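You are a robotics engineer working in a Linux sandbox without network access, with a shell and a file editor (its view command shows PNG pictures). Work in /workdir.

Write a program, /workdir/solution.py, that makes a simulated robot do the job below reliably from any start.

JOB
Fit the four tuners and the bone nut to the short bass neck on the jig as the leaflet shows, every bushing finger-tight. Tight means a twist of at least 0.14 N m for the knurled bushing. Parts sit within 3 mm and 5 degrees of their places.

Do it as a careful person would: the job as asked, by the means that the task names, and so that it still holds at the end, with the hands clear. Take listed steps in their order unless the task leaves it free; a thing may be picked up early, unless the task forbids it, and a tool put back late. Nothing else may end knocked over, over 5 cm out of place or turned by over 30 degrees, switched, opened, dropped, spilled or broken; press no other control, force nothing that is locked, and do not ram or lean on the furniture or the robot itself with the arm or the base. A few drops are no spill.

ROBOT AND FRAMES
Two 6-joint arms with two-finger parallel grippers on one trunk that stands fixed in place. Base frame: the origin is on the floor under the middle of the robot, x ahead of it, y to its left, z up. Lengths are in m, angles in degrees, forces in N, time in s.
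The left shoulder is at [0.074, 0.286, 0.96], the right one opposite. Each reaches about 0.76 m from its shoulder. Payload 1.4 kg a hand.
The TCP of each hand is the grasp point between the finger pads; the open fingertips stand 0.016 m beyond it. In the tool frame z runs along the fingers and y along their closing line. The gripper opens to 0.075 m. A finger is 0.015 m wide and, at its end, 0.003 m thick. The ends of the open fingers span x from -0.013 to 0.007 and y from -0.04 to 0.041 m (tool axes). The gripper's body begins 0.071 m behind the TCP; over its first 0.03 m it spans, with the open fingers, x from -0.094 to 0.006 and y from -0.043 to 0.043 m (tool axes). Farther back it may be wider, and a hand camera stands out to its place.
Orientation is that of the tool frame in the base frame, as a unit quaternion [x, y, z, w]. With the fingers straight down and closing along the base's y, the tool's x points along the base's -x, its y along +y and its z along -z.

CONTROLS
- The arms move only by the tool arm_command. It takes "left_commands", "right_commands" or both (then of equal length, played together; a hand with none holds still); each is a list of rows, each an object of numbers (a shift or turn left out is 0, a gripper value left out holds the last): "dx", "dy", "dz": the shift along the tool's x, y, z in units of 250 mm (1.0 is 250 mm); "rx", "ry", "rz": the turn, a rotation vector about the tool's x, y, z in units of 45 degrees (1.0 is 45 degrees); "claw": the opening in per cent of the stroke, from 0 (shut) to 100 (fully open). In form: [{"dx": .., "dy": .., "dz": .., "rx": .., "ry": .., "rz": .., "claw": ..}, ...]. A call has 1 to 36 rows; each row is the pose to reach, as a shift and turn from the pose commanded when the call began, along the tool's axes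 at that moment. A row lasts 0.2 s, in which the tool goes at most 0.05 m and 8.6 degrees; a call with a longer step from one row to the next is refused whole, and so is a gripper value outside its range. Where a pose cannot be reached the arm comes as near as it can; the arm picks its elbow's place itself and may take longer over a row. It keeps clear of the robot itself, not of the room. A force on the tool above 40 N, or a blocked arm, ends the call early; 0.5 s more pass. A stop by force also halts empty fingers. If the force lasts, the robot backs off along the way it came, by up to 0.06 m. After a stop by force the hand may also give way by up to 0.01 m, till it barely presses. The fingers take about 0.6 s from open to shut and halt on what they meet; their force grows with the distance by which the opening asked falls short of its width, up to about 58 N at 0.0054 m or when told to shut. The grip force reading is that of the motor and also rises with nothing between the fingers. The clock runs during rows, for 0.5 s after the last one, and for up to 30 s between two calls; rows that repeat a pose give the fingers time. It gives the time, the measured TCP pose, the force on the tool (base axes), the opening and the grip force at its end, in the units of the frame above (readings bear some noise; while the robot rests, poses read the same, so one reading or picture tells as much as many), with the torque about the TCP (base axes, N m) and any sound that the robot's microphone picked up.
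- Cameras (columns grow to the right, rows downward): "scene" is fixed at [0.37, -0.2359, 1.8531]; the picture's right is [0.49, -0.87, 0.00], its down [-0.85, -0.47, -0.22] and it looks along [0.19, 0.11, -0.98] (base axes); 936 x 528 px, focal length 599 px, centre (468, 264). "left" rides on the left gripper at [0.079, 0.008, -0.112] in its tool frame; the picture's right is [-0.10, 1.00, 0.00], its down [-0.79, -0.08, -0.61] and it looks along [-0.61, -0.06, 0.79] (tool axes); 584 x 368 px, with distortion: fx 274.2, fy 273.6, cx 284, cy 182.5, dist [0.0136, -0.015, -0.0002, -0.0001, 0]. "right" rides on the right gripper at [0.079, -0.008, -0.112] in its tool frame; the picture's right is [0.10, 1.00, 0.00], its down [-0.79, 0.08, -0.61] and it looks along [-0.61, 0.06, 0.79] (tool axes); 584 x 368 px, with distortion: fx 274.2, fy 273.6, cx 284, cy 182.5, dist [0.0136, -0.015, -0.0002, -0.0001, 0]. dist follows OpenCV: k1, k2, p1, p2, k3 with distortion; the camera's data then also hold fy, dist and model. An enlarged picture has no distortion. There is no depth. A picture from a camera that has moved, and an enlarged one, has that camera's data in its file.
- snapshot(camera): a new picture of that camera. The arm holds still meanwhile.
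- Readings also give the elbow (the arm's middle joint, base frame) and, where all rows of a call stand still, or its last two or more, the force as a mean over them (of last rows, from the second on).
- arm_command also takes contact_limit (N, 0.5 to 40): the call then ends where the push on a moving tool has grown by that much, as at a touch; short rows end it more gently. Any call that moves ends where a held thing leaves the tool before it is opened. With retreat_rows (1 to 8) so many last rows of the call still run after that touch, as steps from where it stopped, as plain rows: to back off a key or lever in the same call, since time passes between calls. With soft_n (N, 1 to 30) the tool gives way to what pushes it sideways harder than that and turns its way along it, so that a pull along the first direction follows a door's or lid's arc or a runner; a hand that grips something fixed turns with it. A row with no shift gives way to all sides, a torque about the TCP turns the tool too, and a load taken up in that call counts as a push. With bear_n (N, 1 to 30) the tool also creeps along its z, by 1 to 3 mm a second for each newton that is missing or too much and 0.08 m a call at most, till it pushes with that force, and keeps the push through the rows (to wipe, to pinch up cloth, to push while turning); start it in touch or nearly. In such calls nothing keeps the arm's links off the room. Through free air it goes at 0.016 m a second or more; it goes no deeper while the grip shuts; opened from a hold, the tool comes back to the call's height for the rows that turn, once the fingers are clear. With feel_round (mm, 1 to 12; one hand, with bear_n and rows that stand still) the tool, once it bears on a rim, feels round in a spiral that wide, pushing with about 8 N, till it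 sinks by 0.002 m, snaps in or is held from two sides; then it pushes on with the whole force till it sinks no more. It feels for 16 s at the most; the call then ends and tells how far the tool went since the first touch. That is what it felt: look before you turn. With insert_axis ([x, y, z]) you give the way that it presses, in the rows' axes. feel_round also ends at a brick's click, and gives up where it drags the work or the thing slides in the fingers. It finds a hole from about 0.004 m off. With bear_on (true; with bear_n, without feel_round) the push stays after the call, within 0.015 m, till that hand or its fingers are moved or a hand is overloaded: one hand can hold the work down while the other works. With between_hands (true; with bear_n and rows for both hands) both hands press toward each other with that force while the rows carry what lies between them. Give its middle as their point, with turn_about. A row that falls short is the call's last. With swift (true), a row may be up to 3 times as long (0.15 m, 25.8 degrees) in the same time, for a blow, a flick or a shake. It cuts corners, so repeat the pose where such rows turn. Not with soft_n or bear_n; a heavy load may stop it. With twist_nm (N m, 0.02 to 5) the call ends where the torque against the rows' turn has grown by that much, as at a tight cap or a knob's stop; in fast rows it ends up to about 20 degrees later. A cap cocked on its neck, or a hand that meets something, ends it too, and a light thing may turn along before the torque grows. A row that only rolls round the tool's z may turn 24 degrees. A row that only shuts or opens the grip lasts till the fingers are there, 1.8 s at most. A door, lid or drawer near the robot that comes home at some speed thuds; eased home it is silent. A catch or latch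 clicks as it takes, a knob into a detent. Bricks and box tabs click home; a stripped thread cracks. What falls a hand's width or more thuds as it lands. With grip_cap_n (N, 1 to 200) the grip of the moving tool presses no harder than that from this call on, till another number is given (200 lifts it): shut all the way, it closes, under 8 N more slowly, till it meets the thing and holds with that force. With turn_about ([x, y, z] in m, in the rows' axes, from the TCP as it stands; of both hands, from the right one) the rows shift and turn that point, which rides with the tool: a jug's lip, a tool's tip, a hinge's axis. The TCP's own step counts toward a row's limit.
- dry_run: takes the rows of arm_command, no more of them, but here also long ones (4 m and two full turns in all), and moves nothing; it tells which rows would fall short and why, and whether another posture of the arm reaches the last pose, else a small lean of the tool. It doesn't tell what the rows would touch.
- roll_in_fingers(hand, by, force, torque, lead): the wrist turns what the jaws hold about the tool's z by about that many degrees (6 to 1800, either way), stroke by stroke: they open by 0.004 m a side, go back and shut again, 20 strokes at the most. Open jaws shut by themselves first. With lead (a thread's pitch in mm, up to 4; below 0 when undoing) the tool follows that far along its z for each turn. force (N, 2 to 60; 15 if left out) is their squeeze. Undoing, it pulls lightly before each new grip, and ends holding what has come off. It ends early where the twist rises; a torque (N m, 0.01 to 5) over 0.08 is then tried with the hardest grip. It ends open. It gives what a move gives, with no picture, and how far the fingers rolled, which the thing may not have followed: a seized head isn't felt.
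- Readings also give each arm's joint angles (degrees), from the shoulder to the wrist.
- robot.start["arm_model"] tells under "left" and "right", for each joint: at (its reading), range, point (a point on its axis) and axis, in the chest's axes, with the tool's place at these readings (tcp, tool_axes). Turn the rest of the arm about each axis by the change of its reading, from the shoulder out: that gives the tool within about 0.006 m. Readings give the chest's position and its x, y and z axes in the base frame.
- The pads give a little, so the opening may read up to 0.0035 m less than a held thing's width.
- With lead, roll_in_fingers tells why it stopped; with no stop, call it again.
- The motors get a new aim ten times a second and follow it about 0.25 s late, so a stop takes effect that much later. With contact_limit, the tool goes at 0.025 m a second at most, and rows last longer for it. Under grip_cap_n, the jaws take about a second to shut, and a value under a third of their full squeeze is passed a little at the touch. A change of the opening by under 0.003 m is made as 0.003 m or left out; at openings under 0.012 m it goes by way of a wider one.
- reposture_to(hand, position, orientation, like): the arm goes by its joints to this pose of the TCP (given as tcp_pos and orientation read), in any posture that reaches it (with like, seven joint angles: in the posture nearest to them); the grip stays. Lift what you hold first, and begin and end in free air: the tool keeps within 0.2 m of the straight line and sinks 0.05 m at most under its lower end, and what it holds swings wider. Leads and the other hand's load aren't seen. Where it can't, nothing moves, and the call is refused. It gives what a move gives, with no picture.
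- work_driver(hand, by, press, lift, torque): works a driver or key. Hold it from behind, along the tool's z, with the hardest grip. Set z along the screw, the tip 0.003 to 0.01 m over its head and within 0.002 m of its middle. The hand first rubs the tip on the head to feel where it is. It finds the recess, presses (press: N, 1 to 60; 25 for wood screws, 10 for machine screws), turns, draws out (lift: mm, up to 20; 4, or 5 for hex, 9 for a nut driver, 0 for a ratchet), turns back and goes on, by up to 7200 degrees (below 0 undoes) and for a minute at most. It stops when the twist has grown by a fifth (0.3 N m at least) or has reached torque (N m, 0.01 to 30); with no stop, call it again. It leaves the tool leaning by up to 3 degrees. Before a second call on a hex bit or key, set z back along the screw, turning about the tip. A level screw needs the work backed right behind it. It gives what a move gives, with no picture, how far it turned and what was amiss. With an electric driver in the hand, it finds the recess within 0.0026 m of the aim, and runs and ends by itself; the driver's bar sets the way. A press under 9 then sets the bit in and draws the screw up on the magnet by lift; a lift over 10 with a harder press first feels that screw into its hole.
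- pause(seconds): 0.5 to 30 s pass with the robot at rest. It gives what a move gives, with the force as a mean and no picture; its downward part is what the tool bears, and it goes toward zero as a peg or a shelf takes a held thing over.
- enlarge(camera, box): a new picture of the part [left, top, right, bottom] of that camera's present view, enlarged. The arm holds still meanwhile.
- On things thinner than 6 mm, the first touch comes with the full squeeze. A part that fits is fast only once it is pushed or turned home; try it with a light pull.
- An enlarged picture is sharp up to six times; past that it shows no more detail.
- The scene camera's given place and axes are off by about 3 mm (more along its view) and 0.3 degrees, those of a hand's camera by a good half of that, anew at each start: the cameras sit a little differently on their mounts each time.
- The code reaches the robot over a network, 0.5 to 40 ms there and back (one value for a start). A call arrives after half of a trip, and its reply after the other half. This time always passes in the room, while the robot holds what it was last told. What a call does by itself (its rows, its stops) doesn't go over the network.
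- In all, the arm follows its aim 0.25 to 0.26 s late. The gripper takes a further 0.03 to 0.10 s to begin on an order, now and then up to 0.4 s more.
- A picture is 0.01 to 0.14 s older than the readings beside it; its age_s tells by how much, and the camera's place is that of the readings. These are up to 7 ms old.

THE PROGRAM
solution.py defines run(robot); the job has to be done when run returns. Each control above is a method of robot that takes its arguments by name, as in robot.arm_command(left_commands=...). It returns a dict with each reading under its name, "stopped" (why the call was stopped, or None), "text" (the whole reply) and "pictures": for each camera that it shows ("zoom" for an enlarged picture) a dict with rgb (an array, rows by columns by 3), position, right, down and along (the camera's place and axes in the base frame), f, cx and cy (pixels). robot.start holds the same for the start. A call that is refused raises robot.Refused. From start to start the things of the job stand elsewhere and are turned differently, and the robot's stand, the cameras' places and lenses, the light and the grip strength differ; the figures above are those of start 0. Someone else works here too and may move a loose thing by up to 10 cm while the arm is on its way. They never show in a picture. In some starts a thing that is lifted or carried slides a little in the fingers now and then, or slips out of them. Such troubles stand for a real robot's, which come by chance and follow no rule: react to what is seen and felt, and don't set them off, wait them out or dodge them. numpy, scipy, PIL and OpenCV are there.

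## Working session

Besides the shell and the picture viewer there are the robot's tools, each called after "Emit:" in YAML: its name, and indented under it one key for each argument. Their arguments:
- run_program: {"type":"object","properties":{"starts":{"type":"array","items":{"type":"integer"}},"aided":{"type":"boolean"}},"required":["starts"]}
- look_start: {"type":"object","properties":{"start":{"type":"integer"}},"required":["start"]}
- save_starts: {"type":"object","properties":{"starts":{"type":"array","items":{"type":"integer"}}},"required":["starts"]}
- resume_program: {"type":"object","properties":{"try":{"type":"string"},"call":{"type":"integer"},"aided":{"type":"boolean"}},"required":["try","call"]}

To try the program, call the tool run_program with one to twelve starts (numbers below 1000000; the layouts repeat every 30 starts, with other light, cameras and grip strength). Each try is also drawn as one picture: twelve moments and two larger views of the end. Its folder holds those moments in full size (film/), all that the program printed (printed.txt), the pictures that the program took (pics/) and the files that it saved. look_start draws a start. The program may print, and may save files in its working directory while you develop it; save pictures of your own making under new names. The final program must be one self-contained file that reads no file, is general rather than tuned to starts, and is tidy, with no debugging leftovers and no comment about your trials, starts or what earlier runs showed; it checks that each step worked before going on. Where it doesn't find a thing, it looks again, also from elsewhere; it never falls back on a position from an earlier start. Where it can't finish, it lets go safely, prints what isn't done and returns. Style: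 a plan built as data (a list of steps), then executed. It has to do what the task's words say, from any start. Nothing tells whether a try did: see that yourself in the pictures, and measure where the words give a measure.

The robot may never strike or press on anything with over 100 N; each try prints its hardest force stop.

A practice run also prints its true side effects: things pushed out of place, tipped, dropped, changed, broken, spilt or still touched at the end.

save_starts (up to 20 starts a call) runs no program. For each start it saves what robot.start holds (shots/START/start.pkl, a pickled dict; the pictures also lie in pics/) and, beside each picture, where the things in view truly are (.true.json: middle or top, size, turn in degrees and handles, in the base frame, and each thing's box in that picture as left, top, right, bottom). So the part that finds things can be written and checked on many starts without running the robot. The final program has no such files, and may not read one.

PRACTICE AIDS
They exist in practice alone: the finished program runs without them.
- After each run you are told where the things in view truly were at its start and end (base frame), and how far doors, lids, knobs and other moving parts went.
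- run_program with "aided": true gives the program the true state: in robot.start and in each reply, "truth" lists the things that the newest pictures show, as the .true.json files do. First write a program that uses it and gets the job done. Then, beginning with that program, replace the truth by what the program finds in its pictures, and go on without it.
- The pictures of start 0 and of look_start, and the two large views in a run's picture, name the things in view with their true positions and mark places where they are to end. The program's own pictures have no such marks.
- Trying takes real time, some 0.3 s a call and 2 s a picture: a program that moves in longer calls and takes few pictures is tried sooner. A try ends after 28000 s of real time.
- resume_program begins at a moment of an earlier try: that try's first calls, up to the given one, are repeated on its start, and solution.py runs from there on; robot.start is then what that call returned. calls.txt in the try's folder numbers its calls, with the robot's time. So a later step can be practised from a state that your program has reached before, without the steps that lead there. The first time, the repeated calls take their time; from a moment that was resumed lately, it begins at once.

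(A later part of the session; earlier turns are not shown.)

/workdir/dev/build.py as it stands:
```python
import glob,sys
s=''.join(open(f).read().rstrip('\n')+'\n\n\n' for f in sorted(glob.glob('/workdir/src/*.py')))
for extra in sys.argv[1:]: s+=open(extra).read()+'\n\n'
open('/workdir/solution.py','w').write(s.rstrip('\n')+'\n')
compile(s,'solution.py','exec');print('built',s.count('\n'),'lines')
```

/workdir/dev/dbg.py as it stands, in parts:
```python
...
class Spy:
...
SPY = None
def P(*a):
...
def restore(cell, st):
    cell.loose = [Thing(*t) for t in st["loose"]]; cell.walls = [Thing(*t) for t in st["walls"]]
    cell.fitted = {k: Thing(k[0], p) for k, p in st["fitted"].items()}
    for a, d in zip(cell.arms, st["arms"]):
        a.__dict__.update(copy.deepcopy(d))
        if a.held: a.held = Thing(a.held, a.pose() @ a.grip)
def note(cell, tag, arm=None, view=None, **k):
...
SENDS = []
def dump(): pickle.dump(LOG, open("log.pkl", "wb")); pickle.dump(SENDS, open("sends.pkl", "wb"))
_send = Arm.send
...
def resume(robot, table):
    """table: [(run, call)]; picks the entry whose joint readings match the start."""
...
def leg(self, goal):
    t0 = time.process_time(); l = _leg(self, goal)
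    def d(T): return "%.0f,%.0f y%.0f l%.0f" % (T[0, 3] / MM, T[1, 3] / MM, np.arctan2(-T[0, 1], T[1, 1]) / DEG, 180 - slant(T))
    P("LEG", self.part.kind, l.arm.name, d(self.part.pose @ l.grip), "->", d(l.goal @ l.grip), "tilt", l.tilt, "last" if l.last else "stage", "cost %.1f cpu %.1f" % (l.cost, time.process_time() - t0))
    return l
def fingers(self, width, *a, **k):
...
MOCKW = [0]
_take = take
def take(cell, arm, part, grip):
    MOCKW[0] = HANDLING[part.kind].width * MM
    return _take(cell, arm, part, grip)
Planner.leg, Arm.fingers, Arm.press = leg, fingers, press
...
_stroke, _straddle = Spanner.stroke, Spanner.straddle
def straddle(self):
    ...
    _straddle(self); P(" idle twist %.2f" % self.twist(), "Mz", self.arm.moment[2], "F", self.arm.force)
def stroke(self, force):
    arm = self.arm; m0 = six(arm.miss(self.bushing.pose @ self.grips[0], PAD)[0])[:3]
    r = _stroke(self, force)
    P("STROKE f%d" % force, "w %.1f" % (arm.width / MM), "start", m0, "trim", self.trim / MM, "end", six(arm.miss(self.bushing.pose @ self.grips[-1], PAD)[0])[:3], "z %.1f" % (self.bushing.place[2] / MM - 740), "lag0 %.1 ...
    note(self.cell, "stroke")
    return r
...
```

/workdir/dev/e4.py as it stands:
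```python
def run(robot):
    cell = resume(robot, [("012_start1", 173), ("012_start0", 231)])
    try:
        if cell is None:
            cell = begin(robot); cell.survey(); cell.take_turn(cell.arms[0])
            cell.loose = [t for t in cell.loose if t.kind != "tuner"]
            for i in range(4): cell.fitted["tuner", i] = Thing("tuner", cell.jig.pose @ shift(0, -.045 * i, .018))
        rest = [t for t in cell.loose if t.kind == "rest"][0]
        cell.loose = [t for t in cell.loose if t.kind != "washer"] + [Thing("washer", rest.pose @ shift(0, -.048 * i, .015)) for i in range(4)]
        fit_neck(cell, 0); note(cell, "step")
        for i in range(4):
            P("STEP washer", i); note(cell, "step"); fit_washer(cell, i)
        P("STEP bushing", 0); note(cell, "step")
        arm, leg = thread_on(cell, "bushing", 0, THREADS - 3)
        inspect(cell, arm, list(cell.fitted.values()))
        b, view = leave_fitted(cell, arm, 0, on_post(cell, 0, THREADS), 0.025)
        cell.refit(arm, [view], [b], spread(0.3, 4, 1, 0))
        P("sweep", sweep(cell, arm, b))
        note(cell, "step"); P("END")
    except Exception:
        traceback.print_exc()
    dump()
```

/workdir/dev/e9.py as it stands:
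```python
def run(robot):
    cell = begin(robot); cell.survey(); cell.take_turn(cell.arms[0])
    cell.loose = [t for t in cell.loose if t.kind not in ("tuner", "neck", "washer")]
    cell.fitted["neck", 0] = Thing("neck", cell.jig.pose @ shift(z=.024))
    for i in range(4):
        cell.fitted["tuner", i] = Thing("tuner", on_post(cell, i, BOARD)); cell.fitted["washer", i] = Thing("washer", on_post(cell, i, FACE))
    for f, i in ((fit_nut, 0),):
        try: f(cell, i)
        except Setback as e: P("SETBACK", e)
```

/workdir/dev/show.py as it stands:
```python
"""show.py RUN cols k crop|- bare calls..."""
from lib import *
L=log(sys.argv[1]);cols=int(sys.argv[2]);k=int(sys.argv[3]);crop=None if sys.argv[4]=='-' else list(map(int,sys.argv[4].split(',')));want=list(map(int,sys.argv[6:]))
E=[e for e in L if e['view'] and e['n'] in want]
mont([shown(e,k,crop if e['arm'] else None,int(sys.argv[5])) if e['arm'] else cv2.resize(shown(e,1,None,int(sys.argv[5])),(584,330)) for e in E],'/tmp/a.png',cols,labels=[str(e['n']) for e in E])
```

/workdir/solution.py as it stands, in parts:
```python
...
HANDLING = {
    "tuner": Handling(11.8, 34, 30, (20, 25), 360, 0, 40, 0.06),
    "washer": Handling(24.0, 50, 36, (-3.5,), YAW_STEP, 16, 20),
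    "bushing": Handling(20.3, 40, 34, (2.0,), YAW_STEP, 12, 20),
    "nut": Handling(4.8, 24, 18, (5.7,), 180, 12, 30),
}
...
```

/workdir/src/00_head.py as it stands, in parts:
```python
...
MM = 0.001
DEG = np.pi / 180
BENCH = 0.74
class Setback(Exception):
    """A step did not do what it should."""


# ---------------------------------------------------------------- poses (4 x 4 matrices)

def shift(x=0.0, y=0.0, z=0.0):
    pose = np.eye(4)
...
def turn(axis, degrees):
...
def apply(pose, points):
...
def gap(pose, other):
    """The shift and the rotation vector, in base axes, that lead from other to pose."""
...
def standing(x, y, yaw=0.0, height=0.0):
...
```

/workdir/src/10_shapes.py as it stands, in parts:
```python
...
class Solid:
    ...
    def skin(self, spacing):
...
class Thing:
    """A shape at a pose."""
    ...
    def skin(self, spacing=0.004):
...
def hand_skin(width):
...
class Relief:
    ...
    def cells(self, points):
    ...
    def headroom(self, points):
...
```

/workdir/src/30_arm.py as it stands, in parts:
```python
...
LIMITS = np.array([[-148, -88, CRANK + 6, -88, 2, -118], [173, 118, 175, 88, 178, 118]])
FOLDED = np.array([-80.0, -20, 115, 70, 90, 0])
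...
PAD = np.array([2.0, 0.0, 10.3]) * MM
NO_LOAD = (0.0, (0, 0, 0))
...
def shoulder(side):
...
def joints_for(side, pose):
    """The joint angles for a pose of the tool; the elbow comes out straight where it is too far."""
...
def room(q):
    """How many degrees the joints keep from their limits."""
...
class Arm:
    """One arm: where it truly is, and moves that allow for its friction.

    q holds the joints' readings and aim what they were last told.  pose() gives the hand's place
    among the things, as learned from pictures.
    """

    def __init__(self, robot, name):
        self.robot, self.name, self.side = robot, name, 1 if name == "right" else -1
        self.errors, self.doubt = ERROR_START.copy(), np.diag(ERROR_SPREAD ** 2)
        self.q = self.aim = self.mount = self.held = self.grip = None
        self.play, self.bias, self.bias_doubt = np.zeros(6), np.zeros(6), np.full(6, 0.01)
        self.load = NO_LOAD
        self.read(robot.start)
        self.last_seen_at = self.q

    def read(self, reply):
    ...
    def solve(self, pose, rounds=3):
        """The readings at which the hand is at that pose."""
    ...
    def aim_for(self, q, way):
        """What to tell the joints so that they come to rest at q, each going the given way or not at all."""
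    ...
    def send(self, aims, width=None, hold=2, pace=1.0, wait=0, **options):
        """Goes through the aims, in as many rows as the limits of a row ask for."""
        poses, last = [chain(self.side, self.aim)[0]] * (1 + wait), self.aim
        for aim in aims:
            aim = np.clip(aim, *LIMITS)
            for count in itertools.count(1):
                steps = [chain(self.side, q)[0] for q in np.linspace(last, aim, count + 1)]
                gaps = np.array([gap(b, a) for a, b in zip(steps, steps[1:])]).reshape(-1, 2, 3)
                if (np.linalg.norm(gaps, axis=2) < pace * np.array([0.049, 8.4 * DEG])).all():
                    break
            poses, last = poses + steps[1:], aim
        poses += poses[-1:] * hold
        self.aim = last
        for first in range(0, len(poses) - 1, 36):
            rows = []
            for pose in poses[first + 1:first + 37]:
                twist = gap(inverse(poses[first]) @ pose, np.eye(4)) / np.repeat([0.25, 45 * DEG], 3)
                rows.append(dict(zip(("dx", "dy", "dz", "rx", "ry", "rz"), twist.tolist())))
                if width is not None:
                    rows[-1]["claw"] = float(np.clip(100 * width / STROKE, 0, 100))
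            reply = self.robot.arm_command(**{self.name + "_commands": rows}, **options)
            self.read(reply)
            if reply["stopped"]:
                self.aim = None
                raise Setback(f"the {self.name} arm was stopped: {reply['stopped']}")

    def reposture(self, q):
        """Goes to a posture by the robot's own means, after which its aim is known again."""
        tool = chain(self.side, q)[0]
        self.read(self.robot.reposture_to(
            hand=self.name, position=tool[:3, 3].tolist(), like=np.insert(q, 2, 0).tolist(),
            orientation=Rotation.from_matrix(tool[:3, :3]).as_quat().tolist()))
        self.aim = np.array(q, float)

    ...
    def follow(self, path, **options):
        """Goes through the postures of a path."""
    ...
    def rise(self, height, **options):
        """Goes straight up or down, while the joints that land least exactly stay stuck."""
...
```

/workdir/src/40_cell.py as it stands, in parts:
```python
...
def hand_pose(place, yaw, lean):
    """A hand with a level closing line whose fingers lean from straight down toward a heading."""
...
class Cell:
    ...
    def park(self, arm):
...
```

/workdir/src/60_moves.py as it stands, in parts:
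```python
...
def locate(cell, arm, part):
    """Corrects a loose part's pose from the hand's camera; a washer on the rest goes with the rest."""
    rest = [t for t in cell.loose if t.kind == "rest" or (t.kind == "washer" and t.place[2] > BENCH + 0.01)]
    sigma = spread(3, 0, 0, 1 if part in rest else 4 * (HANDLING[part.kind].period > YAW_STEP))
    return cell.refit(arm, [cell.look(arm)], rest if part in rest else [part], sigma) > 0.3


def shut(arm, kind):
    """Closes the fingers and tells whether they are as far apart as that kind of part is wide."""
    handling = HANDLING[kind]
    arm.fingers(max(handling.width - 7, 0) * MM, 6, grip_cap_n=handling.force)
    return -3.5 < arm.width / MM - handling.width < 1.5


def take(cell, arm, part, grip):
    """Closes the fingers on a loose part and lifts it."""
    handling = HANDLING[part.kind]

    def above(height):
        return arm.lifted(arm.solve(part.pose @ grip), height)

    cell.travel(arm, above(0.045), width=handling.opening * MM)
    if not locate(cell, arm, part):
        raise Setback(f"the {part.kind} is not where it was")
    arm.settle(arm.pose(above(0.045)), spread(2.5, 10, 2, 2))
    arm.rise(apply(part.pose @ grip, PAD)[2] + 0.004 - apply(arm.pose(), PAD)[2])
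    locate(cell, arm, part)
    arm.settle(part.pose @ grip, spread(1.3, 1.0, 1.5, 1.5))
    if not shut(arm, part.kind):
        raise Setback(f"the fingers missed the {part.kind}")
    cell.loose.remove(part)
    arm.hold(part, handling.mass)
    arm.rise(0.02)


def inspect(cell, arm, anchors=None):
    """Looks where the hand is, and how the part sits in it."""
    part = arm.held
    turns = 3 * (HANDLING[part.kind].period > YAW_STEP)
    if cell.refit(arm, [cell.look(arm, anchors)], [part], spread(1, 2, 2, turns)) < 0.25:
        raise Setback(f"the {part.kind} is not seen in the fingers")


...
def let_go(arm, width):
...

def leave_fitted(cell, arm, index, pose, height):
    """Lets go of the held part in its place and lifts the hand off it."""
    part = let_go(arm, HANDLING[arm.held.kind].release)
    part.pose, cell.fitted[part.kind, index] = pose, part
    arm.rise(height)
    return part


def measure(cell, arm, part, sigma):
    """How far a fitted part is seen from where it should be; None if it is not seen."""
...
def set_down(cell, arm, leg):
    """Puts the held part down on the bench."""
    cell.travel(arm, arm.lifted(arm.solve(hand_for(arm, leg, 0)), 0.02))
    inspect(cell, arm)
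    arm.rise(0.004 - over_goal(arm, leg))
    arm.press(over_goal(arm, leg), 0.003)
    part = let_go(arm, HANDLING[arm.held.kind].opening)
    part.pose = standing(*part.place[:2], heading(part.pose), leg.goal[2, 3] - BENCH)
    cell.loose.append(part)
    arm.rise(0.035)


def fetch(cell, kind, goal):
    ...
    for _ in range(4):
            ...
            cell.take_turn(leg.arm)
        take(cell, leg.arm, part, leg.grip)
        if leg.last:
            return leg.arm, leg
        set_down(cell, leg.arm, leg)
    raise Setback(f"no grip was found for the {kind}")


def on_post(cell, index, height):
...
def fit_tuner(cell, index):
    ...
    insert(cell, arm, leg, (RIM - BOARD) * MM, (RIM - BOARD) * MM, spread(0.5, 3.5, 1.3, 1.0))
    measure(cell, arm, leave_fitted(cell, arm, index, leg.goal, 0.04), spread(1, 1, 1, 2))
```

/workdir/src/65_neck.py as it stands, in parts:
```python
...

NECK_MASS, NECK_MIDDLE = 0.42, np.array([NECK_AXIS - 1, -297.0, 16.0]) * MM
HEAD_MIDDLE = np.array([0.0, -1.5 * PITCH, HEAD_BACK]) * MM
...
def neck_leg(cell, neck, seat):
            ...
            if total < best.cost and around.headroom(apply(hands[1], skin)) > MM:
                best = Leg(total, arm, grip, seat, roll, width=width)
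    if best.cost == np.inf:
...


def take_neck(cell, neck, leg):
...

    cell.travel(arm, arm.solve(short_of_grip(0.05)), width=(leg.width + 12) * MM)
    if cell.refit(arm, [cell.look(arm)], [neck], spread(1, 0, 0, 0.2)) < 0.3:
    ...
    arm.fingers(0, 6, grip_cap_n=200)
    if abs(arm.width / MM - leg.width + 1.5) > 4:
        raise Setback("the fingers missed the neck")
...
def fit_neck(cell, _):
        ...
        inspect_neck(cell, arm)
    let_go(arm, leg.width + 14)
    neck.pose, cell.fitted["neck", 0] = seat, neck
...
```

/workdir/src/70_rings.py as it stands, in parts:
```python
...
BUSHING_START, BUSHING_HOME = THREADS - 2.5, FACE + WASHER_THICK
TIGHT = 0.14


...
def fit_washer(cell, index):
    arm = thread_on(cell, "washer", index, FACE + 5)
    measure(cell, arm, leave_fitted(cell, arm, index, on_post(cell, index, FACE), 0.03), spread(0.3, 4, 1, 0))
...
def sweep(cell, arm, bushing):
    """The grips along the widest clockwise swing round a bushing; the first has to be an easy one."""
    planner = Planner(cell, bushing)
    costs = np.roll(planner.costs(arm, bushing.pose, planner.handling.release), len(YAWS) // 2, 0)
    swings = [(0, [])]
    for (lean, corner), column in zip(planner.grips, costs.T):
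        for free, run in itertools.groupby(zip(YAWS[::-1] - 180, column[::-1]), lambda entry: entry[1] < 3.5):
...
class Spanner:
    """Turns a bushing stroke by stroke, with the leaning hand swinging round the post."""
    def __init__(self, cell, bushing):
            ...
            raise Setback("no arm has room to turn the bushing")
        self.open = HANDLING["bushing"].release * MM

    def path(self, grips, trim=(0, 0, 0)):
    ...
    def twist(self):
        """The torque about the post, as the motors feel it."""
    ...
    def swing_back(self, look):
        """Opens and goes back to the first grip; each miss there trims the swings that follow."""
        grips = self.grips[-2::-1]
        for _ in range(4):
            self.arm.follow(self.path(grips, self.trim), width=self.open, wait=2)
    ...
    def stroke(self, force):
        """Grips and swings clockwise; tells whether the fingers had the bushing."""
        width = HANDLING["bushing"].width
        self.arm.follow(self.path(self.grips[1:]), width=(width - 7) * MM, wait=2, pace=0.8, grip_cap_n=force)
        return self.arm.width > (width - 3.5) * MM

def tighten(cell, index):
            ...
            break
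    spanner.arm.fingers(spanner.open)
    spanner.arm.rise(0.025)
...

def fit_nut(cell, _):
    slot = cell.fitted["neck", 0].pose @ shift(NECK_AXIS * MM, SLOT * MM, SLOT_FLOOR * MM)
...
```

View /tmp/a.png

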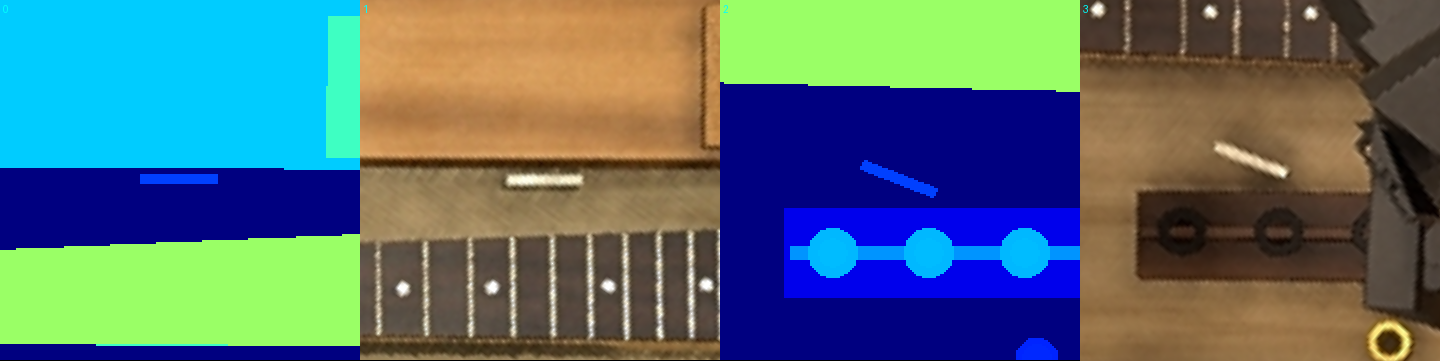

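```bash
cd /workdir; cat > src/50_grips.py <<'E'
# ---------------------------------------------------------------- choosing how to take a part

YAW_STEP = 6
YAWS, LEANS = np.arange(0, 360, YAW_STEP), np.arange(0, 70, 4)


def pinch(yaw, lean, corner, back=0.0):
    """The hand's pose in a part's frame, with the pads on its upright axis, or back from it."""
    height = corner + 4 * (np.sin(lean * DEG) + np.cos(lean * DEG))
    return turn("z", yaw) @ hand_pose((-back * MM, 0, height * MM), 0, lean) @ shift(*-PAD)


@dataclasses.dataclass
class Hold:
    """A way to hold a part; lengths are in mm."""
    width: float            # between the pads
    opening: float          # of the fingers on their way to it
    release: float          # of the fingers as they leave it in its place; 0 if it cannot be fitted so
    force: float            # of the grip
    corners: tuple = ()     # heights of the fingers' lowest corner above its base
    tilt: float = 0.0       # how far it may lean when it is fitted
    yaws: tuple = tuple(YAWS)
    back: float = 0.0

    @property
    def grips(self):
        return np.array(list(itertools.product(LEANS, self.corners, [self.back])))


HOLDS = {
    "tuner": [Hold(11.8, 34, 30, 40, (20, 25))],
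    "washer": [Hold(24.0, 50, 36, 20, (-3.5,), 16), Hold(24.0, 44, 36, 20, (0.6,), 16)],
    "bushing": [Hold(20.3, 40, 34, 20, (2.0,), 12)],
    "nut": [Hold(4.8, 24, 18, 30, (5.7, 7.0), 12, (0, 180)), Hold(38.0, 52, 0, 20, (1.5,), 0, (90, 270), 4.0)],
}
MASS = {"tuner": 0.06, "neck": 0.42}
PERIOD = {"tuner": 360, "nut": 180}


def strain(q):
    """The cost of a posture near the joints' limits."""
    if room(q) < 1:
        return np.inf
    margins = np.minimum(q - LIMITS[0], LIMITS[1] - q)
    return np.sum((1 - margins / np.array([15, 15, 24, 15, 20, 15])).clip(0) ** 2 * 4)


@dataclasses.dataclass
class Leg:
    """One carry: the grip in the part's frame, where the part goes, and how much it then leans."""
    cost: float
    arm: Arm = None
    hold: Hold = None
    grip: np.ndarray = None
    goal: np.ndarray = None
    tilt: float = 0.0
    last: bool = True


class Planner:
    """Finds a grip with which an arm can take a part and fit it, or else a place to set it down first."""

    def __init__(self, cell, part):
        self.cell, self.part = cell, part
        self.reliefs = [cell.relief(margin, part) for margin in (0.002, 0.006, 0.012)]
        self.alike = range(0, len(YAWS), PERIOD.get(part.kind, YAW_STEP) // YAW_STEP)

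    def costs(self, arm, pose, hold, opening):
        """The cost of each heading and grip of the hand for the part at that pose."""
        costs = np.full((len(YAWS), len(hold.grips)), np.inf)
        if np.linalg.norm((pose[:3, 3] - shoulder(arm.side))[:2]) > 0.77:
            return costs
        opened, closed = hand_skin(opening * MM), hand_skin(hold.width * MM)
        for yaw, (j, (lean, corner, back)) in itertools.product(hold.yaws, enumerate(hold.grips)):
            hand = pose @ pinch(yaw, lean, corner, back)
            if room(joints_for(arm.side, hand)) > -10:
                cost = strain(arm.solve(hand, 1))
                if cost < np.inf:
                    points = apply(hand, opened)
                    tight = [relief.headroom(points) < 0.5 * MM for relief in self.reliefs]
                    blocked = tight[0] or self.reliefs[0].headroom(apply(hand, closed)) < 0.5 * MM
                    cost += np.inf if blocked else 1.5 * tight[1] + 0.4 * tight[2]
                costs[yaw // YAW_STEP, j] = cost + 0.01 * lean + 0.1 * (corner - hold.corners[0])
        return costs

    @staticmethod
    def pair(start, end, hold, tilt):
        """For each turn of the part between two tables: the least cost, and the entries that give it."""
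        lean, corner, _ = np.abs(hold.grips[:, None] - hold.grips).T
        change = np.where((lean <= tilt) & (corner == 0), 1.5 * lean / max(tilt, 1), np.inf)
        best = []
        for turned in range(len(YAWS)):
            total = start[:, :, None] + change + np.roll(end, -turned, 0)[:, None]
            best.append((total.min(), *np.unravel_index(total.argmin(), total.shape)))
        return best

    def spots(self, *arms):
        """Free places on the bench, the likeliest for a handover between those arms first."""
        jig = self.cell.jig.place
        x, y = np.meshgrid(np.arange(-0.265, -0.07, 0.01) + jig[0], np.arange(-0.4, jig[1] + 0.13, 0.01))
        places = np.stack([x.ravel(), y.ravel(), np.full(x.size, BENCH)], 1)
        relief = self.reliefs[0]
        free = MM * cv2.distanceTransform(np.uint8(relief.heights == 0), cv2.DIST_L2, 3)[tuple(relief.cells(places).T)]
        rank = 0.1 * np.linalg.norm(places - self.part.place, axis=1) - free.clip(0, 0.045) + 9 * (free < 0.022)
        for arm in arms:
            rank += (np.linalg.norm((places - shoulder(arm.side))[:, :2], axis=1) - 0.48).clip(0)
        for _ in range(8):
            place = places[rank.argmin()]
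            rank[np.linalg.norm(places - place, axis=1) < 0.05] = 99
            yield standing(*place[:2])

    def direct(self, goal, hold, takes):
        """The best carry straight to the goal."""
        best = Leg(np.inf)
        for arm, take in zip(self.cell.arms, takes):
            pairs = self.pair(take, self.costs(arm, goal, hold, hold.release), hold, hold.tilt)
            for turned in self.alike:
                cost, i, j, k = pairs[turned]
                if cost < best.cost:
                    best = Leg(cost, arm, hold, pinch(YAWS[i], *hold.grips[j]), goal @ turn("z", YAWS[turned]),
                               hold.grips[k, 0] - hold.grips[j, 0])
        return best

    def staged(self, goal, hold, takes, best):
        """A carry to a place on the bench from which the part can be fitted, if that beats the best so far."""
        arms, then = self.cell.arms, [other for other in HOLDS[self.part.kind] if other.release][-1]
        fits = [self.costs(arm, goal, then, then.release) for arm in arms]
        first, second = (int(np.argmin([table.min() for table in tables])) for tables in (takes, fits))
        least = takes[first].min() + fits[second].min() + 3.0
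        for spot in self.spots(arms[first], arms[second]):
            if best.cost <= least + 1.2:
                break
            down, up = self.costs(arms[first], spot, hold, hold.opening), self.costs(arms[second], spot, then, then.opening)
            back = np.array(self.pair(fits[second], up, then, then.tilt))[:, 0]
            for turned, (cost, i, j, _) in enumerate(self.pair(takes[first], down, hold, 0)):
                cost += np.roll(back, -turned)[self.alike].min() + 3.0
                pose = spot @ turn("z", YAWS[turned])
                if cost < best.cost and self.reliefs[1].headroom(Thing(self.part.kind, pose).skin()) > -MM:
                    best = Leg(cost, arms[first], hold, pinch(YAWS[i], *hold.grips[j]), pose, 0, False)
        return best

    def leg(self, goal):
        """The next carry that brings the part toward its goal."""
        for hold in HOLDS[self.part.kind]:
            takes = [self.costs(arm, self.part.pose, hold, hold.opening) for arm in self.cell.arms]
            best = self.direct(goal, hold, takes) if hold.release else Leg(np.inf)
            if best.cost > 4.2:
                best = self.staged(goal, hold, takes, best)
            if best.cost < np.inf:
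                return best
        raise Setback(f"no arm can take the {self.part.kind} where it has to go")
E
python - <<'E'
p='src/60_moves.py';s=open(p).read()
s=s.replace("4 * (HANDLING[part.kind].period > YAW_STEP))","4 * (part.kind in PERIOD))")
s=s.replace('''def shut(arm, kind):
    """Closes the fingers and tells whether they are as far apart as that kind of part is wide."""
    handling = HANDLING[kind]
    arm.fingers(max(handling.width - 7, 0) * MM, 6, grip_cap_n=handling.force)
    return -3.5 < arm.width / MM - handling.width < 1.5


def take(cell, arm, part, grip):
    """Closes the fingers on a loose part and lifts it."""
    handling = HANDLING[part.kind]
''','''def shut(arm, hold):
    """Closes the fingers and tells whether they are as far apart as the part is wide."""
    arm.fingers(max(hold.width - 7, 0) * MM, 6, grip_cap_n=hold.force)
    return -3.5 < arm.width / MM - hold.width < 1.5


def take(cell, part, leg):
    """Closes the fingers on a loose part and lifts it."""
    arm, grip = leg.arm, leg.grip
''')
s=s.replace("width=handling.opening * MM","width=leg.hold.opening * MM").replace("shut(arm, part.kind)","shut(arm, leg.hold)").replace("arm.hold(part, handling.mass)","arm.hold(part, MASS.get(part.kind, 0.0))")
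s=s.replace("turns = 3 * (HANDLING[part.kind].period > YAW_STEP)","turns = 3 * (part.kind in PERIOD)")
s=s.replace("def leave_fitted(cell, arm, index, pose, height):","def leave_fitted(cell, leg, index, pose, height):").replace("part = let_go(arm, HANDLING[arm.held.kind].release)\n    part.pose, cell.fitted[part.kind, index] = pose, part\n    arm.rise(height)","part = let_go(leg.arm, leg.hold.release)\n    part.pose, cell.fitted[part.kind, index] = pose, part\n    leg.arm.rise(height)")
s=s.replace("let_go(arm, HANDLING[arm.held.kind].opening)","let_go(arm, leg.hold.opening)").replace("take(cell, leg.arm, part, leg.grip)","take(cell, part, leg)").replace("leave_fitted(cell, arm, index, leg.goal","leave_fitted(cell, leg, index, leg.goal")
open(p,'w').write(s)
p='src/65_neck.py';s=open(p).read()
s=s.replace("NECK_MASS, NECK_MIDDLE = 0.42, np","NECK_MIDDLE = np").replace("NECK_MASS","MASS[\"neck\"]").replace("best = Leg(total, arm, grip, seat, roll, width=width)","best = Leg(total, arm, Hold(width - 0.5, width + 12, width + 14, 200), grip, seat, roll)")
s=s.replace("width=(leg.width + 12) * MM","width=leg.hold.opening * MM").replace("abs(arm.width / MM - leg.width + 1.5) > 4","abs(arm.width / MM - leg.hold.width + 1) > 4").replace("let_go(arm, leg.width + 14)","let_go(arm, leg.hold.release)")
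open(p,'w').write(s)
p='src/70_rings.py';s=open(p).read()
s=s.replace("    return arm\n","    return leg\n").replace("    arm = thread_on","    leg = thread_on").replace("measure(cell, arm, leave_fitted(cell, arm,","measure(cell, leg.arm, leave_fitted(cell, leg,")
s=s.replace("""    planner = Planner(cell, bushing)
    costs = np.roll(planner.costs(arm, bushing.pose, planner.handling.release), len(YAWS) // 2, 0)""","""    costs = np.roll(Planner(cell, bushing).costs(arm, bushing.pose, KNURL, KNURL.release), len(YAWS) // 2, 0)""").replace("for (lean, corner), column in zip(planner.grips, costs.T)","for (lean, corner, _), column in zip(KNURL.grips, costs.T)")
s=s.replace('''        self.open = HANDLING["bushing"].release * MM\n''','').replace("self.open","KNURL.release * MM").replace("spanner.open","KNURL.release * MM").replace('''        width = HANDLING["bushing"].width\n''','').replace("(width - 7)","(KNURL.width - 7)").replace("(width - 3.5)","(KNURL.width - 3.5)").replace("TIGHT = 0.14\n","KNURL, TIGHT = HOLDS[\"bushing\"][0], 0.14\n")
open(p,'w').write(s)
p='dev/dbg.py';s=open(p).read()
s=s.replace("""def take(cell, arm, part, grip):
    MOCKW[0] = HANDLING[part.kind].width * MM
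    return _take(cell, arm, part, grip)""","""def take(cell, part, leg):
    MOCKW[0] = leg.hold.width * MM
    return _take(cell, part, leg)""").replace("l.width","l.hold.width").replace('"tilt", l.tilt,','"w", l.hold.width, "tilt", l.tilt,')
open(p,'w').write(s)
E
grep -n HANDLING src/* dev/dbg.py; python dev/build.py dev/dbg.py dev/e9.py; python dev/mock.py 0 1 2 7 9 2>&1 | grep -E "LEG|SETB|mock|Error" | cut -c1-190
```

```text
built 1737 lines
[5 14s] LEG nut right 519,-571 y-12 l52 -> 689,-14 y-0 l52 w 4.8 tilt 8.0 last cost 2.1 cpu 0.1
[9 29s] LEG nut right 519,-571 y-12 l52 -> 689,-14 y-0 l52 w 4.8 tilt 8.0 last cost 2.1 cpu 0.1
mock 0 sim 49 s, cpu 1 s
[5 13s] LEG nut left 482,-161 y-2 l48 -> 643,235 y0 l48 w 4.8 tilt 0.0 last cost 1.0 cpu 0.1
mock 1 sim 33 s, cpu 1 s
[5 14s] SETBACK no arm can take the nut where it has to go
mock 2 sim 14 s, cpu 0 s
[5 14s] LEG nut left 421,59 y-111 l20 -> 594,187 y-1 l20 w 4.8 tilt 0.0 last cost 0.7 cpu 0.1
mock 7 sim 34 s, cpu 1 s
[5 14s] LEG nut right 524,-106 y77 l12 -> 448,50 y-0 l12 w 4.8 tilt 0 stage cost 4.6 cpu 0.2
[9 29s] LEG nut right 524,-106 y77 l12 -> 448,50 y-0 l12 w 4.8 tilt 0 stage cost 4.6 cpu 0.2
[20 49s] LEG nut left 439,49 y0 l52 -> 695,78 y0 l52 w 4.8 tilt 0.0 last cost 1.0 cpu 0.1
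mock 9 sim 77 s, cpu 2 s
```

```bash
cd /workdir; python - <<'E'
p='src/50_grips.py';s=open(p).read()
s=s.replace("    back: float = 0.0\n","    backs: tuple = (0.0,)   # how far the pads may stay back from its axis\n").replace("self.corners, [self.back]","self.corners, self.backs").replace("(1.5,), 0, (90, 270), 4.0)","(1.2,), 0, (90, 270), (0, 4, 5))")
s=s.replace("    yaws: tuple = tuple(YAWS)\n","    yaws: tuple = tuple(YAWS)\n")
s=s.replace("0.1 * (corner - hold.corners[0])","0.1 * (corner - hold.corners[0] + back)").replace("lean, corner, _ = np.abs","lean, corner, back = np.abs").replace("(corner == 0)","(corner + back == 0)")
open(p,'w').write(s)
E
python dev/build.py dev/dbg.py dev/e9.py; python dev/mock.py 2 2>&1 | cut -c1-190
```

```text
built 1737 lines
[5 14s] LEG nut right 589,-50 y-0 l44 -> 395,-151 y90 l44 w 38.0 tilt 0 stage cost 7.4 cpu 1.2
[9 29s] LEG nut right 589,-50 y-0 l44 -> 395,-151 y90 l44 w 38.0 tilt 0 stage cost 7.4 cpu 1.1
[10 31s]  settle [ 1.1 -2.   0.6 -0.  -0.  -0.1]
[12 33s]  settle [ 1.1 -2.1 -3.9 -0.1 -0.  -0.1] -> [ 0.2 -0.1  0.   0.4  0.3  0.3] 1 steps 
[13 35s]  fingers 31.0 -> 38.0  0 N
[17 44s]  press [-4.5 -0.9 -7.5 -0.2  1.3 -0. ] of 4.6 F [0.3, -0.4, 0.8] part [ 391.2 -141.3   -3. ]
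[19 46s]  fingers 52.0 -> 52.0  0 N
[20 48s] LEG nut left 387,-141 y-0 l32 -> 644,185 y-0 l32 w 4.8 tilt 0.0 last cost 0.6 cpu 0.1
[22 60s]  settle [-1.7 -1.3 -0.5  0.   0.  -0.2]
[24 63s]  settle [-1.7 -1.2 -3.9  0.1  0.1 -0.2] -> [ 0.  -0.1  0.  -0.   0.  -0. ] 1 steps 
[25 65s]  fingers 0.0 -> 4.8  0 N
[28 70s]  settle [  5.5   0.7 -18.   -0.4  -1.2   0. ] -> [ 0.8 -0.2  0.2 -0.6  0.  -0.2] 1 steps 
[28 70s]  settle [ 0.8 -0.2  0.2 -0.6  0.  -0.2]
[29 72s]  press [ -3.7   0.8 -14.7   0.3   1.4  -0. ] of 10.8 F [0.4, 0.3, 0.6] part [644.3 186.2  44. ]
[31 74s]  fingers 18.0 -> 18.0  0 N
mock 2 sim 76 s, cpu 4 s
```

```bash
cd /workdir; python dev/build.py dev/dbg.py dev/e8.py
```

```text
built 1745 lines
```

Emit:
resume_program:
  try: "020_start1"
  call: 513

```text
start 1: the program ran to its end; ended at 925 s after 13 calls; force stops 0; side effects: none; picture: runs/022_start1/film.png
truly, at the start (base frame, m): short bass neck middle [0.529, 0.241, 0.754], turned -92.0 degrees; bone nut middle [0.488, -0.161, 0.745], turned 88.0 degrees; bass tuner middle [0.425, 0.506, 0.766], turned 176.0 degrees; washer middle [0.435, 0.116, 0.756], turned -90.0 degrees; bass tuner middle [0.426, 0.393, 0.766], turned -111.0 degrees; washer middle [0.436, 0.068, 0.756], turned -90.0 degrees; bass tuner middle [0.42, 0.318, 0.766], turned -69.0 degrees; washer middle [0.436, 0.02, 0.756], turned -90.0 degrees; bass tuner middle [0.416, 0.21, 0.766], turned 90.0 degrees; washer middle [0.436, -0.028, 0.756], turned -90.0 degrees; knurled bushing middle [0.407, -0.254, 0.744], turned 35.0 degrees; knurled bushing middle [0.504, -0.098, 0.744], turned -122.0 degrees; knurled bushing middle [0.375, -0.091, 0.744], turned 75.0 degrees; knurled bushing middle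 [0.642, -0.244, 0.744], turned 43.0 degrees; washer rest middle [0.436, 0.016, 0.747], turned -90.0 degrees; valve middle [0.518, -0.445, 0.793], turned -90.0 degrees
truly, at the end (base frame, m): short bass neck middle [0.644, 0.151, 0.779], turned -90.0 degrees; bone nut middle [0.488, -0.161, 0.745], turned 88.0 degrees; bass tuner middle [0.68, 0.28, 0.784], turned -90.0 degrees; washer middle [0.66, 0.414, 0.787], turned 55.0 degrees; bass tuner middle [0.68, 0.414, 0.784], turned -92.0 degrees; washer middle [0.661, 0.369, 0.787], turned -48.0 degrees; bass tuner middle [0.68, 0.37, 0.784], turned -90.0 degrees; washer middle [0.661, 0.325, 0.787], turned -60.0 degrees; bass tuner middle [0.68, 0.325, 0.784], turned -90.0 degrees; washer middle [0.661, 0.279, 0.787], turned -59.0 degrees; knurled bushing middle [0.407, -0.254, 0.744], turned 35.0 degrees; knurled bushing middle [0.66, 0.415, 0.792], turned -139.0 degrees; knurled bushing middle [0.375, -0.091, 0.744], turned 75.0 degrees; knurled bushing middle [0.642, -0.244, 0.744], turned 43.0 degrees; tuner leaflet middle [0.86, 0.233, 0.873], turned -86.0 degrees
Traceback (most recent call last):
  File "solution.py", line 1735, in run
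    sp.swing_back(True); sp.stroke(f)
                         ~~~~~~~~~^^^
  File "solution.py", line 1720, in stroke
    r = _stroke(self, force)
  File "solution.py", line 1556, in stroke
    self.arm.follow(self.path(self.grips[1:]), width=(KNURL.width - 7) * MM, wait=2, pace=0.8, grip_cap_n=force)
    ~~~~~~~~~~~~~~~^^^^^^^^^^^^^^^^^^^^^^^^^^^^^^^^^^^^^^^^^^^^^^^^^^^^^^^^^^^^^^^^^^^^^^^^^^^^^^^^^^^^^^^^^^^^^
  File "solution.py", line 777, in follow
    self.send(self.aims_along(path), **options)
    ~~~~~~~~~^^^^^^^^^^^^^^^^^^^^^^^^^^^^^^^^^^
  File "solution.py", line 1628, in send
    _send(self, aims, width, hold, pace, **k)
    ~~~~~^^^^^^^^^^^^^^^^^^^^^^^^^^^^^^^^^^^^
  File "solution.py", line 755, in send
    raise Setback(f"the {self.name} arm was stopped: {reply['stopped']}")
<run_path>.Setback: the left arm was stopped: stopped in row 13 (left hand): the held thing left the tool; the commanded pose is now the measured one
```

```bash
cd /workdir; cat runs/022_start1/log.txt | cut -c1-220; cd dev; python show.py 022 2 1 - 0 516 521 523 526
```

```text
[514 0s] resumed 020_start1 513 off 0.09
[515 900s]  fingers 34.0 -> 33.8  0 N
[516 901s] SWEEP left lean 52 yaw 66..-48
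[518 905s] look l [ 0.5 -1.6  0.3  0.2  0.  -0. ] q 0.74 n 265 cpu 0.5
[518 905s]  refit bushing [-0.   0.  -0.5 -0.  -0.  -0. ] q 0.55 n 67 at [-0.   0.  47.3]
[519 907s]  settle [ -6.3   2.8 -10.3  -0.8   1.9  -0.6] -> [-2.2  1.  -5.2 -0.4  0.8 -0.3] 1 steps 
[521 912s]  idle twist 0.09 Mz 0.07 F [-3.6 -2.3  0.4]
[523 917s] look l [-0.4  1.3  0.1 -0.1 -0.  -0. ] q 0.66 n 347 cpu 0.5
[523 917s]  refit bushing [-0.   0.   0.3 -0.  -0.  -0. ] q 0.70 n 35 at [-0.   0.  47.6]
[525 921s] look l [ 0.   0.1  0.1 -0.1 -0.  -0. ] q 0.64 n 314 cpu 0.4
[525 921s]  refit bushing [-0.   0.   0.1 -0.  -0.   0. ] q 0.71 n 32 at [-0.   0.  47.7]
[526 925s]   ! stopped in row 13 (left hand): the held thing left the tool; the commanded pose is now the measured one []
```

```bash
cd /workdir; ls runs/022_start1/film runs/022_start1/pics; tail -3 runs/022_start1/calls.txt; cd dev; python show.py 022 2 2 150,60,440,300 0 523 525
```

```text
runs/022_start1/film:
00_481s.png
01_507s.png
02_537s.png
03_596s.png
04_628s.png
05_663s.png
06_699s.png
07_740s.png
08_780s.png
09_869s.png
10_899s.png
11_925s.png

runs/022_start1/pics:
570_left.json
570_left.png
571_scene.json
571_scene.png
575_left.json
575_left.png
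580_left.json
580_left.png
582_left.json
582_left.png
524 920.7 s arm_command
525 920.7 s snapshot
526 925.2 s arm_command
```

View /tmp/a.png

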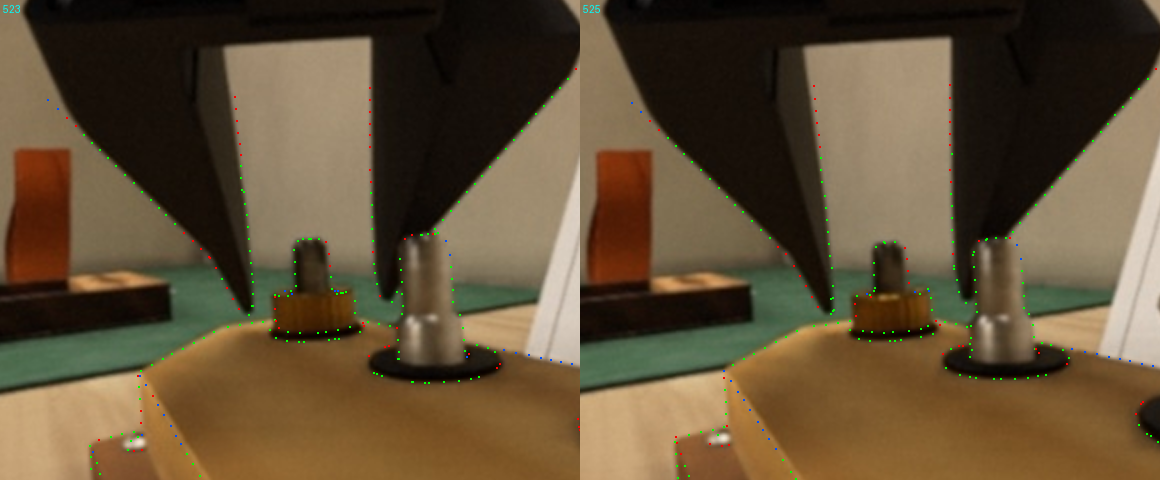

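```bash
cd /workdir; python - <<'E'
p='src/00_head.py';s=open(p).read()
s=s.replace('''    """A step did not do what it should."""
''','''    """A step did not do what it should."""


class Halt(Setback):
    """A move was ended early."""
''')
open(p,'w').write(s)
p='src/30_arm.py';s=open(p).read()
s=s.replace('''                self.aim = None
                raise Setback(''','''                self.aim, self.adrift = self.q, True
                raise Halt(''')
s=s.replace("self.aim = np.array(q, float)","self.aim, self.adrift = np.array(q, float), False")
s=s.replace("        self.load = NO_LOAD\n        self.read","        self.load, self.adrift = NO_LOAD, True\n        self.read")
s=s.replace("q holds the joints' readings and aim what they were last told.  pose()","q holds the joints' readings and aim what they were last told; after a halt that is known only\n    roughly, and the arm is adrift.  pose()")
open(p,'w').write(s)
p='src/70_rings.py';s=open(p).read()
a=s.index("    def stroke(");b=s.index("def fit_nut")
s=s[:a]+'''    def stroke(self, force, length=None):
        """Grips and swings clockwise; tells whether that met with a rising twist."""
        try:
            self.arm.follow(self.path(self.grips[1:length]), width=(KNURL.width - 7) * MM, wait=2, pace=0.8,
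                            grip_cap_n=force, twist_nm=TIGHT)
        except Halt:
            return True
        return False


def tighten(cell, index):
    """Screws a bushing down till it has twice borne more than the twist that is asked."""
    spanner = Spanner(cell, cell.fitted["bushing", index])
    spanner.straddle()
    idle, firm = spanner.twist(), 0
    for stroke in range(10 + 3000 // (YAW_STEP * (len(spanner.grips) - 1))):
        spanner.swing_back(stroke % 3 == 0 or firm)
        firm += spanner.stroke(20 if stroke < 3 else 200) and stroke >= 3
        if firm == 2:
            break
    spanner.arm.fingers(KNURL.release * MM)
    spanner.arm.rise(0.025)
    if firm < 2 or spanner.height() > MM:
        raise Setback("the bushing is not tight on its washer")


'''+s[b:]
s=s.replace('''        grips = self.grips[-2::-1]
''','''        turns = [np.linalg.norm(gap(self.bushing.pose @ grip, self.arm.pose())[3:]) for grip in self.grips]
        grips = self.grips[max(np.argmin(turns) - 1, 0)::-1]
''')
open(p,'w').write(s)
p='dev/dbg.py';s=open(p).read()
s=s.replace("def stroke(self, force):","def stroke(self, force, *a):").replace("_stroke(self, force)","_stroke(self, force, *a)").replace('''        a.__dict__.update(copy.deepcopy(d))
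''','''        a.__dict__.update(copy.deepcopy(d)); a.adrift = d.get("adrift", False)
''')
s=s.replace('''    _send(self, aims, width, hold, pace, **k)
    SENDS''','''    try: _send(self, aims, width, hold, pace, **k)
    except Halt:
        P("  HALT", SPY.last["text"].replace("\\n", " | ")[:int(os.environ.get("HL", 260))]); raise
    SENDS''')
open(p,'w').write(s)
E
cat > dev/e8.py <<'E'
def run(robot):
    cell = resume(robot, [("020_start1", 513)])
    try:
        arm, b = cell.arms[0], cell.fitted["bushing", 0]
        b.pose = on_post(cell, 0, 47.8)
        arm.fingers(0.034); arm.rise(0.025)
        sp = Spanner(cell, b); sp.straddle()
        for f, n in ((20, 7), (30, 7), (40, 7), (40, 7), (200, 7), (200, 7), (200, None)):
            sp.swing_back(True); sp.stroke(f, n); P("yaw", np.arctan2(-arm.pose()[0, 1], arm.pose()[1, 1]) / DEG)
        arm.fingers(0.034); arm.rise(0.025); sp.height()
        try:
            q = arm.q; arm.reposture(arm.aim_for(q, 0)); P("reposture", arm.q - q)
        except robot.Refused as e:
            P("refused", e); cell.park(arm); arm.reposture(FOLDED)
        for f, i in ((fit_bushing, 1), (tighten, 1), (fit_nut, 0)):
            P("STEP", f.__name__); note(cell, "step")
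            try: f(cell, i)
            except Setback as e: P("SETBACK", e)
            if arm.adrift: cell.park(arm); arm.reposture(FOLDED)
        note(cell, "step"); P("END")
    except Exception:
        traceback.print_exc()
    dump()
E
python dev/build.py dev/dbg.py dev/e8.py
```

```text
built 1762 lines
```

Emit:
resume_program:
  try: "020_start1"
  call: 513

```text
start 1: the program ran to its end; ended at 1324 s after 145 calls; force stops 0; side effects: bone nut is still touched; picture: runs/023_start1/film.png
truly, at the start (base frame, m): short bass neck middle [0.529, 0.241, 0.754], turned -92.0 degrees; bone nut middle [0.488, -0.161, 0.745], turned 88.0 degrees; bass tuner middle [0.425, 0.506, 0.766], turned 176.0 degrees; washer middle [0.435, 0.116, 0.756], turned -90.0 degrees; bass tuner middle [0.426, 0.393, 0.766], turned -111.0 degrees; washer middle [0.436, 0.068, 0.756], turned -90.0 degrees; bass tuner middle [0.42, 0.318, 0.766], turned -69.0 degrees; washer middle [0.436, 0.02, 0.756], turned -90.0 degrees; bass tuner middle [0.416, 0.21, 0.766], turned 90.0 degrees; washer middle [0.436, -0.028, 0.756], turned -90.0 degrees; knurled bushing middle [0.407, -0.254, 0.744], turned 35.0 degrees; knurled bushing middle [0.504, -0.098, 0.744], turned -122.0 degrees; knurled bushing middle [0.375, -0.091, 0.744], turned 75.0 degrees; knurled bushing middle [0.642, -0.244, 0.744], turned 43.0 degrees; washer rest middle [0.436, 0.016, 0.747], turned -90.0 degrees; valve middle [0.518, -0.445, 0.793], turned -90.0 degrees
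truly, at the end (base frame, m): short bass neck middle [0.644, 0.151, 0.779], turned -90.0 degrees; bone nut middle [0.65, 0.235, 0.806], turned 91.0 degrees; bass tuner middle [0.68, 0.28, 0.784], turned -90.0 degrees; washer middle [0.66, 0.414, 0.787], turned 55.0 degrees; bass tuner middle [0.68, 0.414, 0.784], turned -92.0 degrees; washer middle [0.66, 0.37, 0.787], turned 41.0 degrees; bass tuner middle [0.68, 0.369, 0.784], turned -92.0 degrees; washer middle [0.661, 0.325, 0.787], turned -61.0 degrees; bass tuner middle [0.68, 0.325, 0.784], turned -90.0 degrees; washer middle [0.661, 0.28, 0.787], turned -59.0 degrees; knurled bushing middle [0.407, -0.254, 0.744], turned 35.0 degrees; knurled bushing middle [0.66, 0.415, 0.792], turned -168.0 degrees; knurled bushing middle [0.66, 0.37, 0.792], turned 52.0 degrees; knurled bushing middle [0.642, -0.244, 0.744], turned 43.0 degrees; tuner leaflet middle [0.86, 0.233, 0.873], turned -86.0 degrees; washer rest middle [0.439, 0.018, 0.747], turned -90.0 degrees
```

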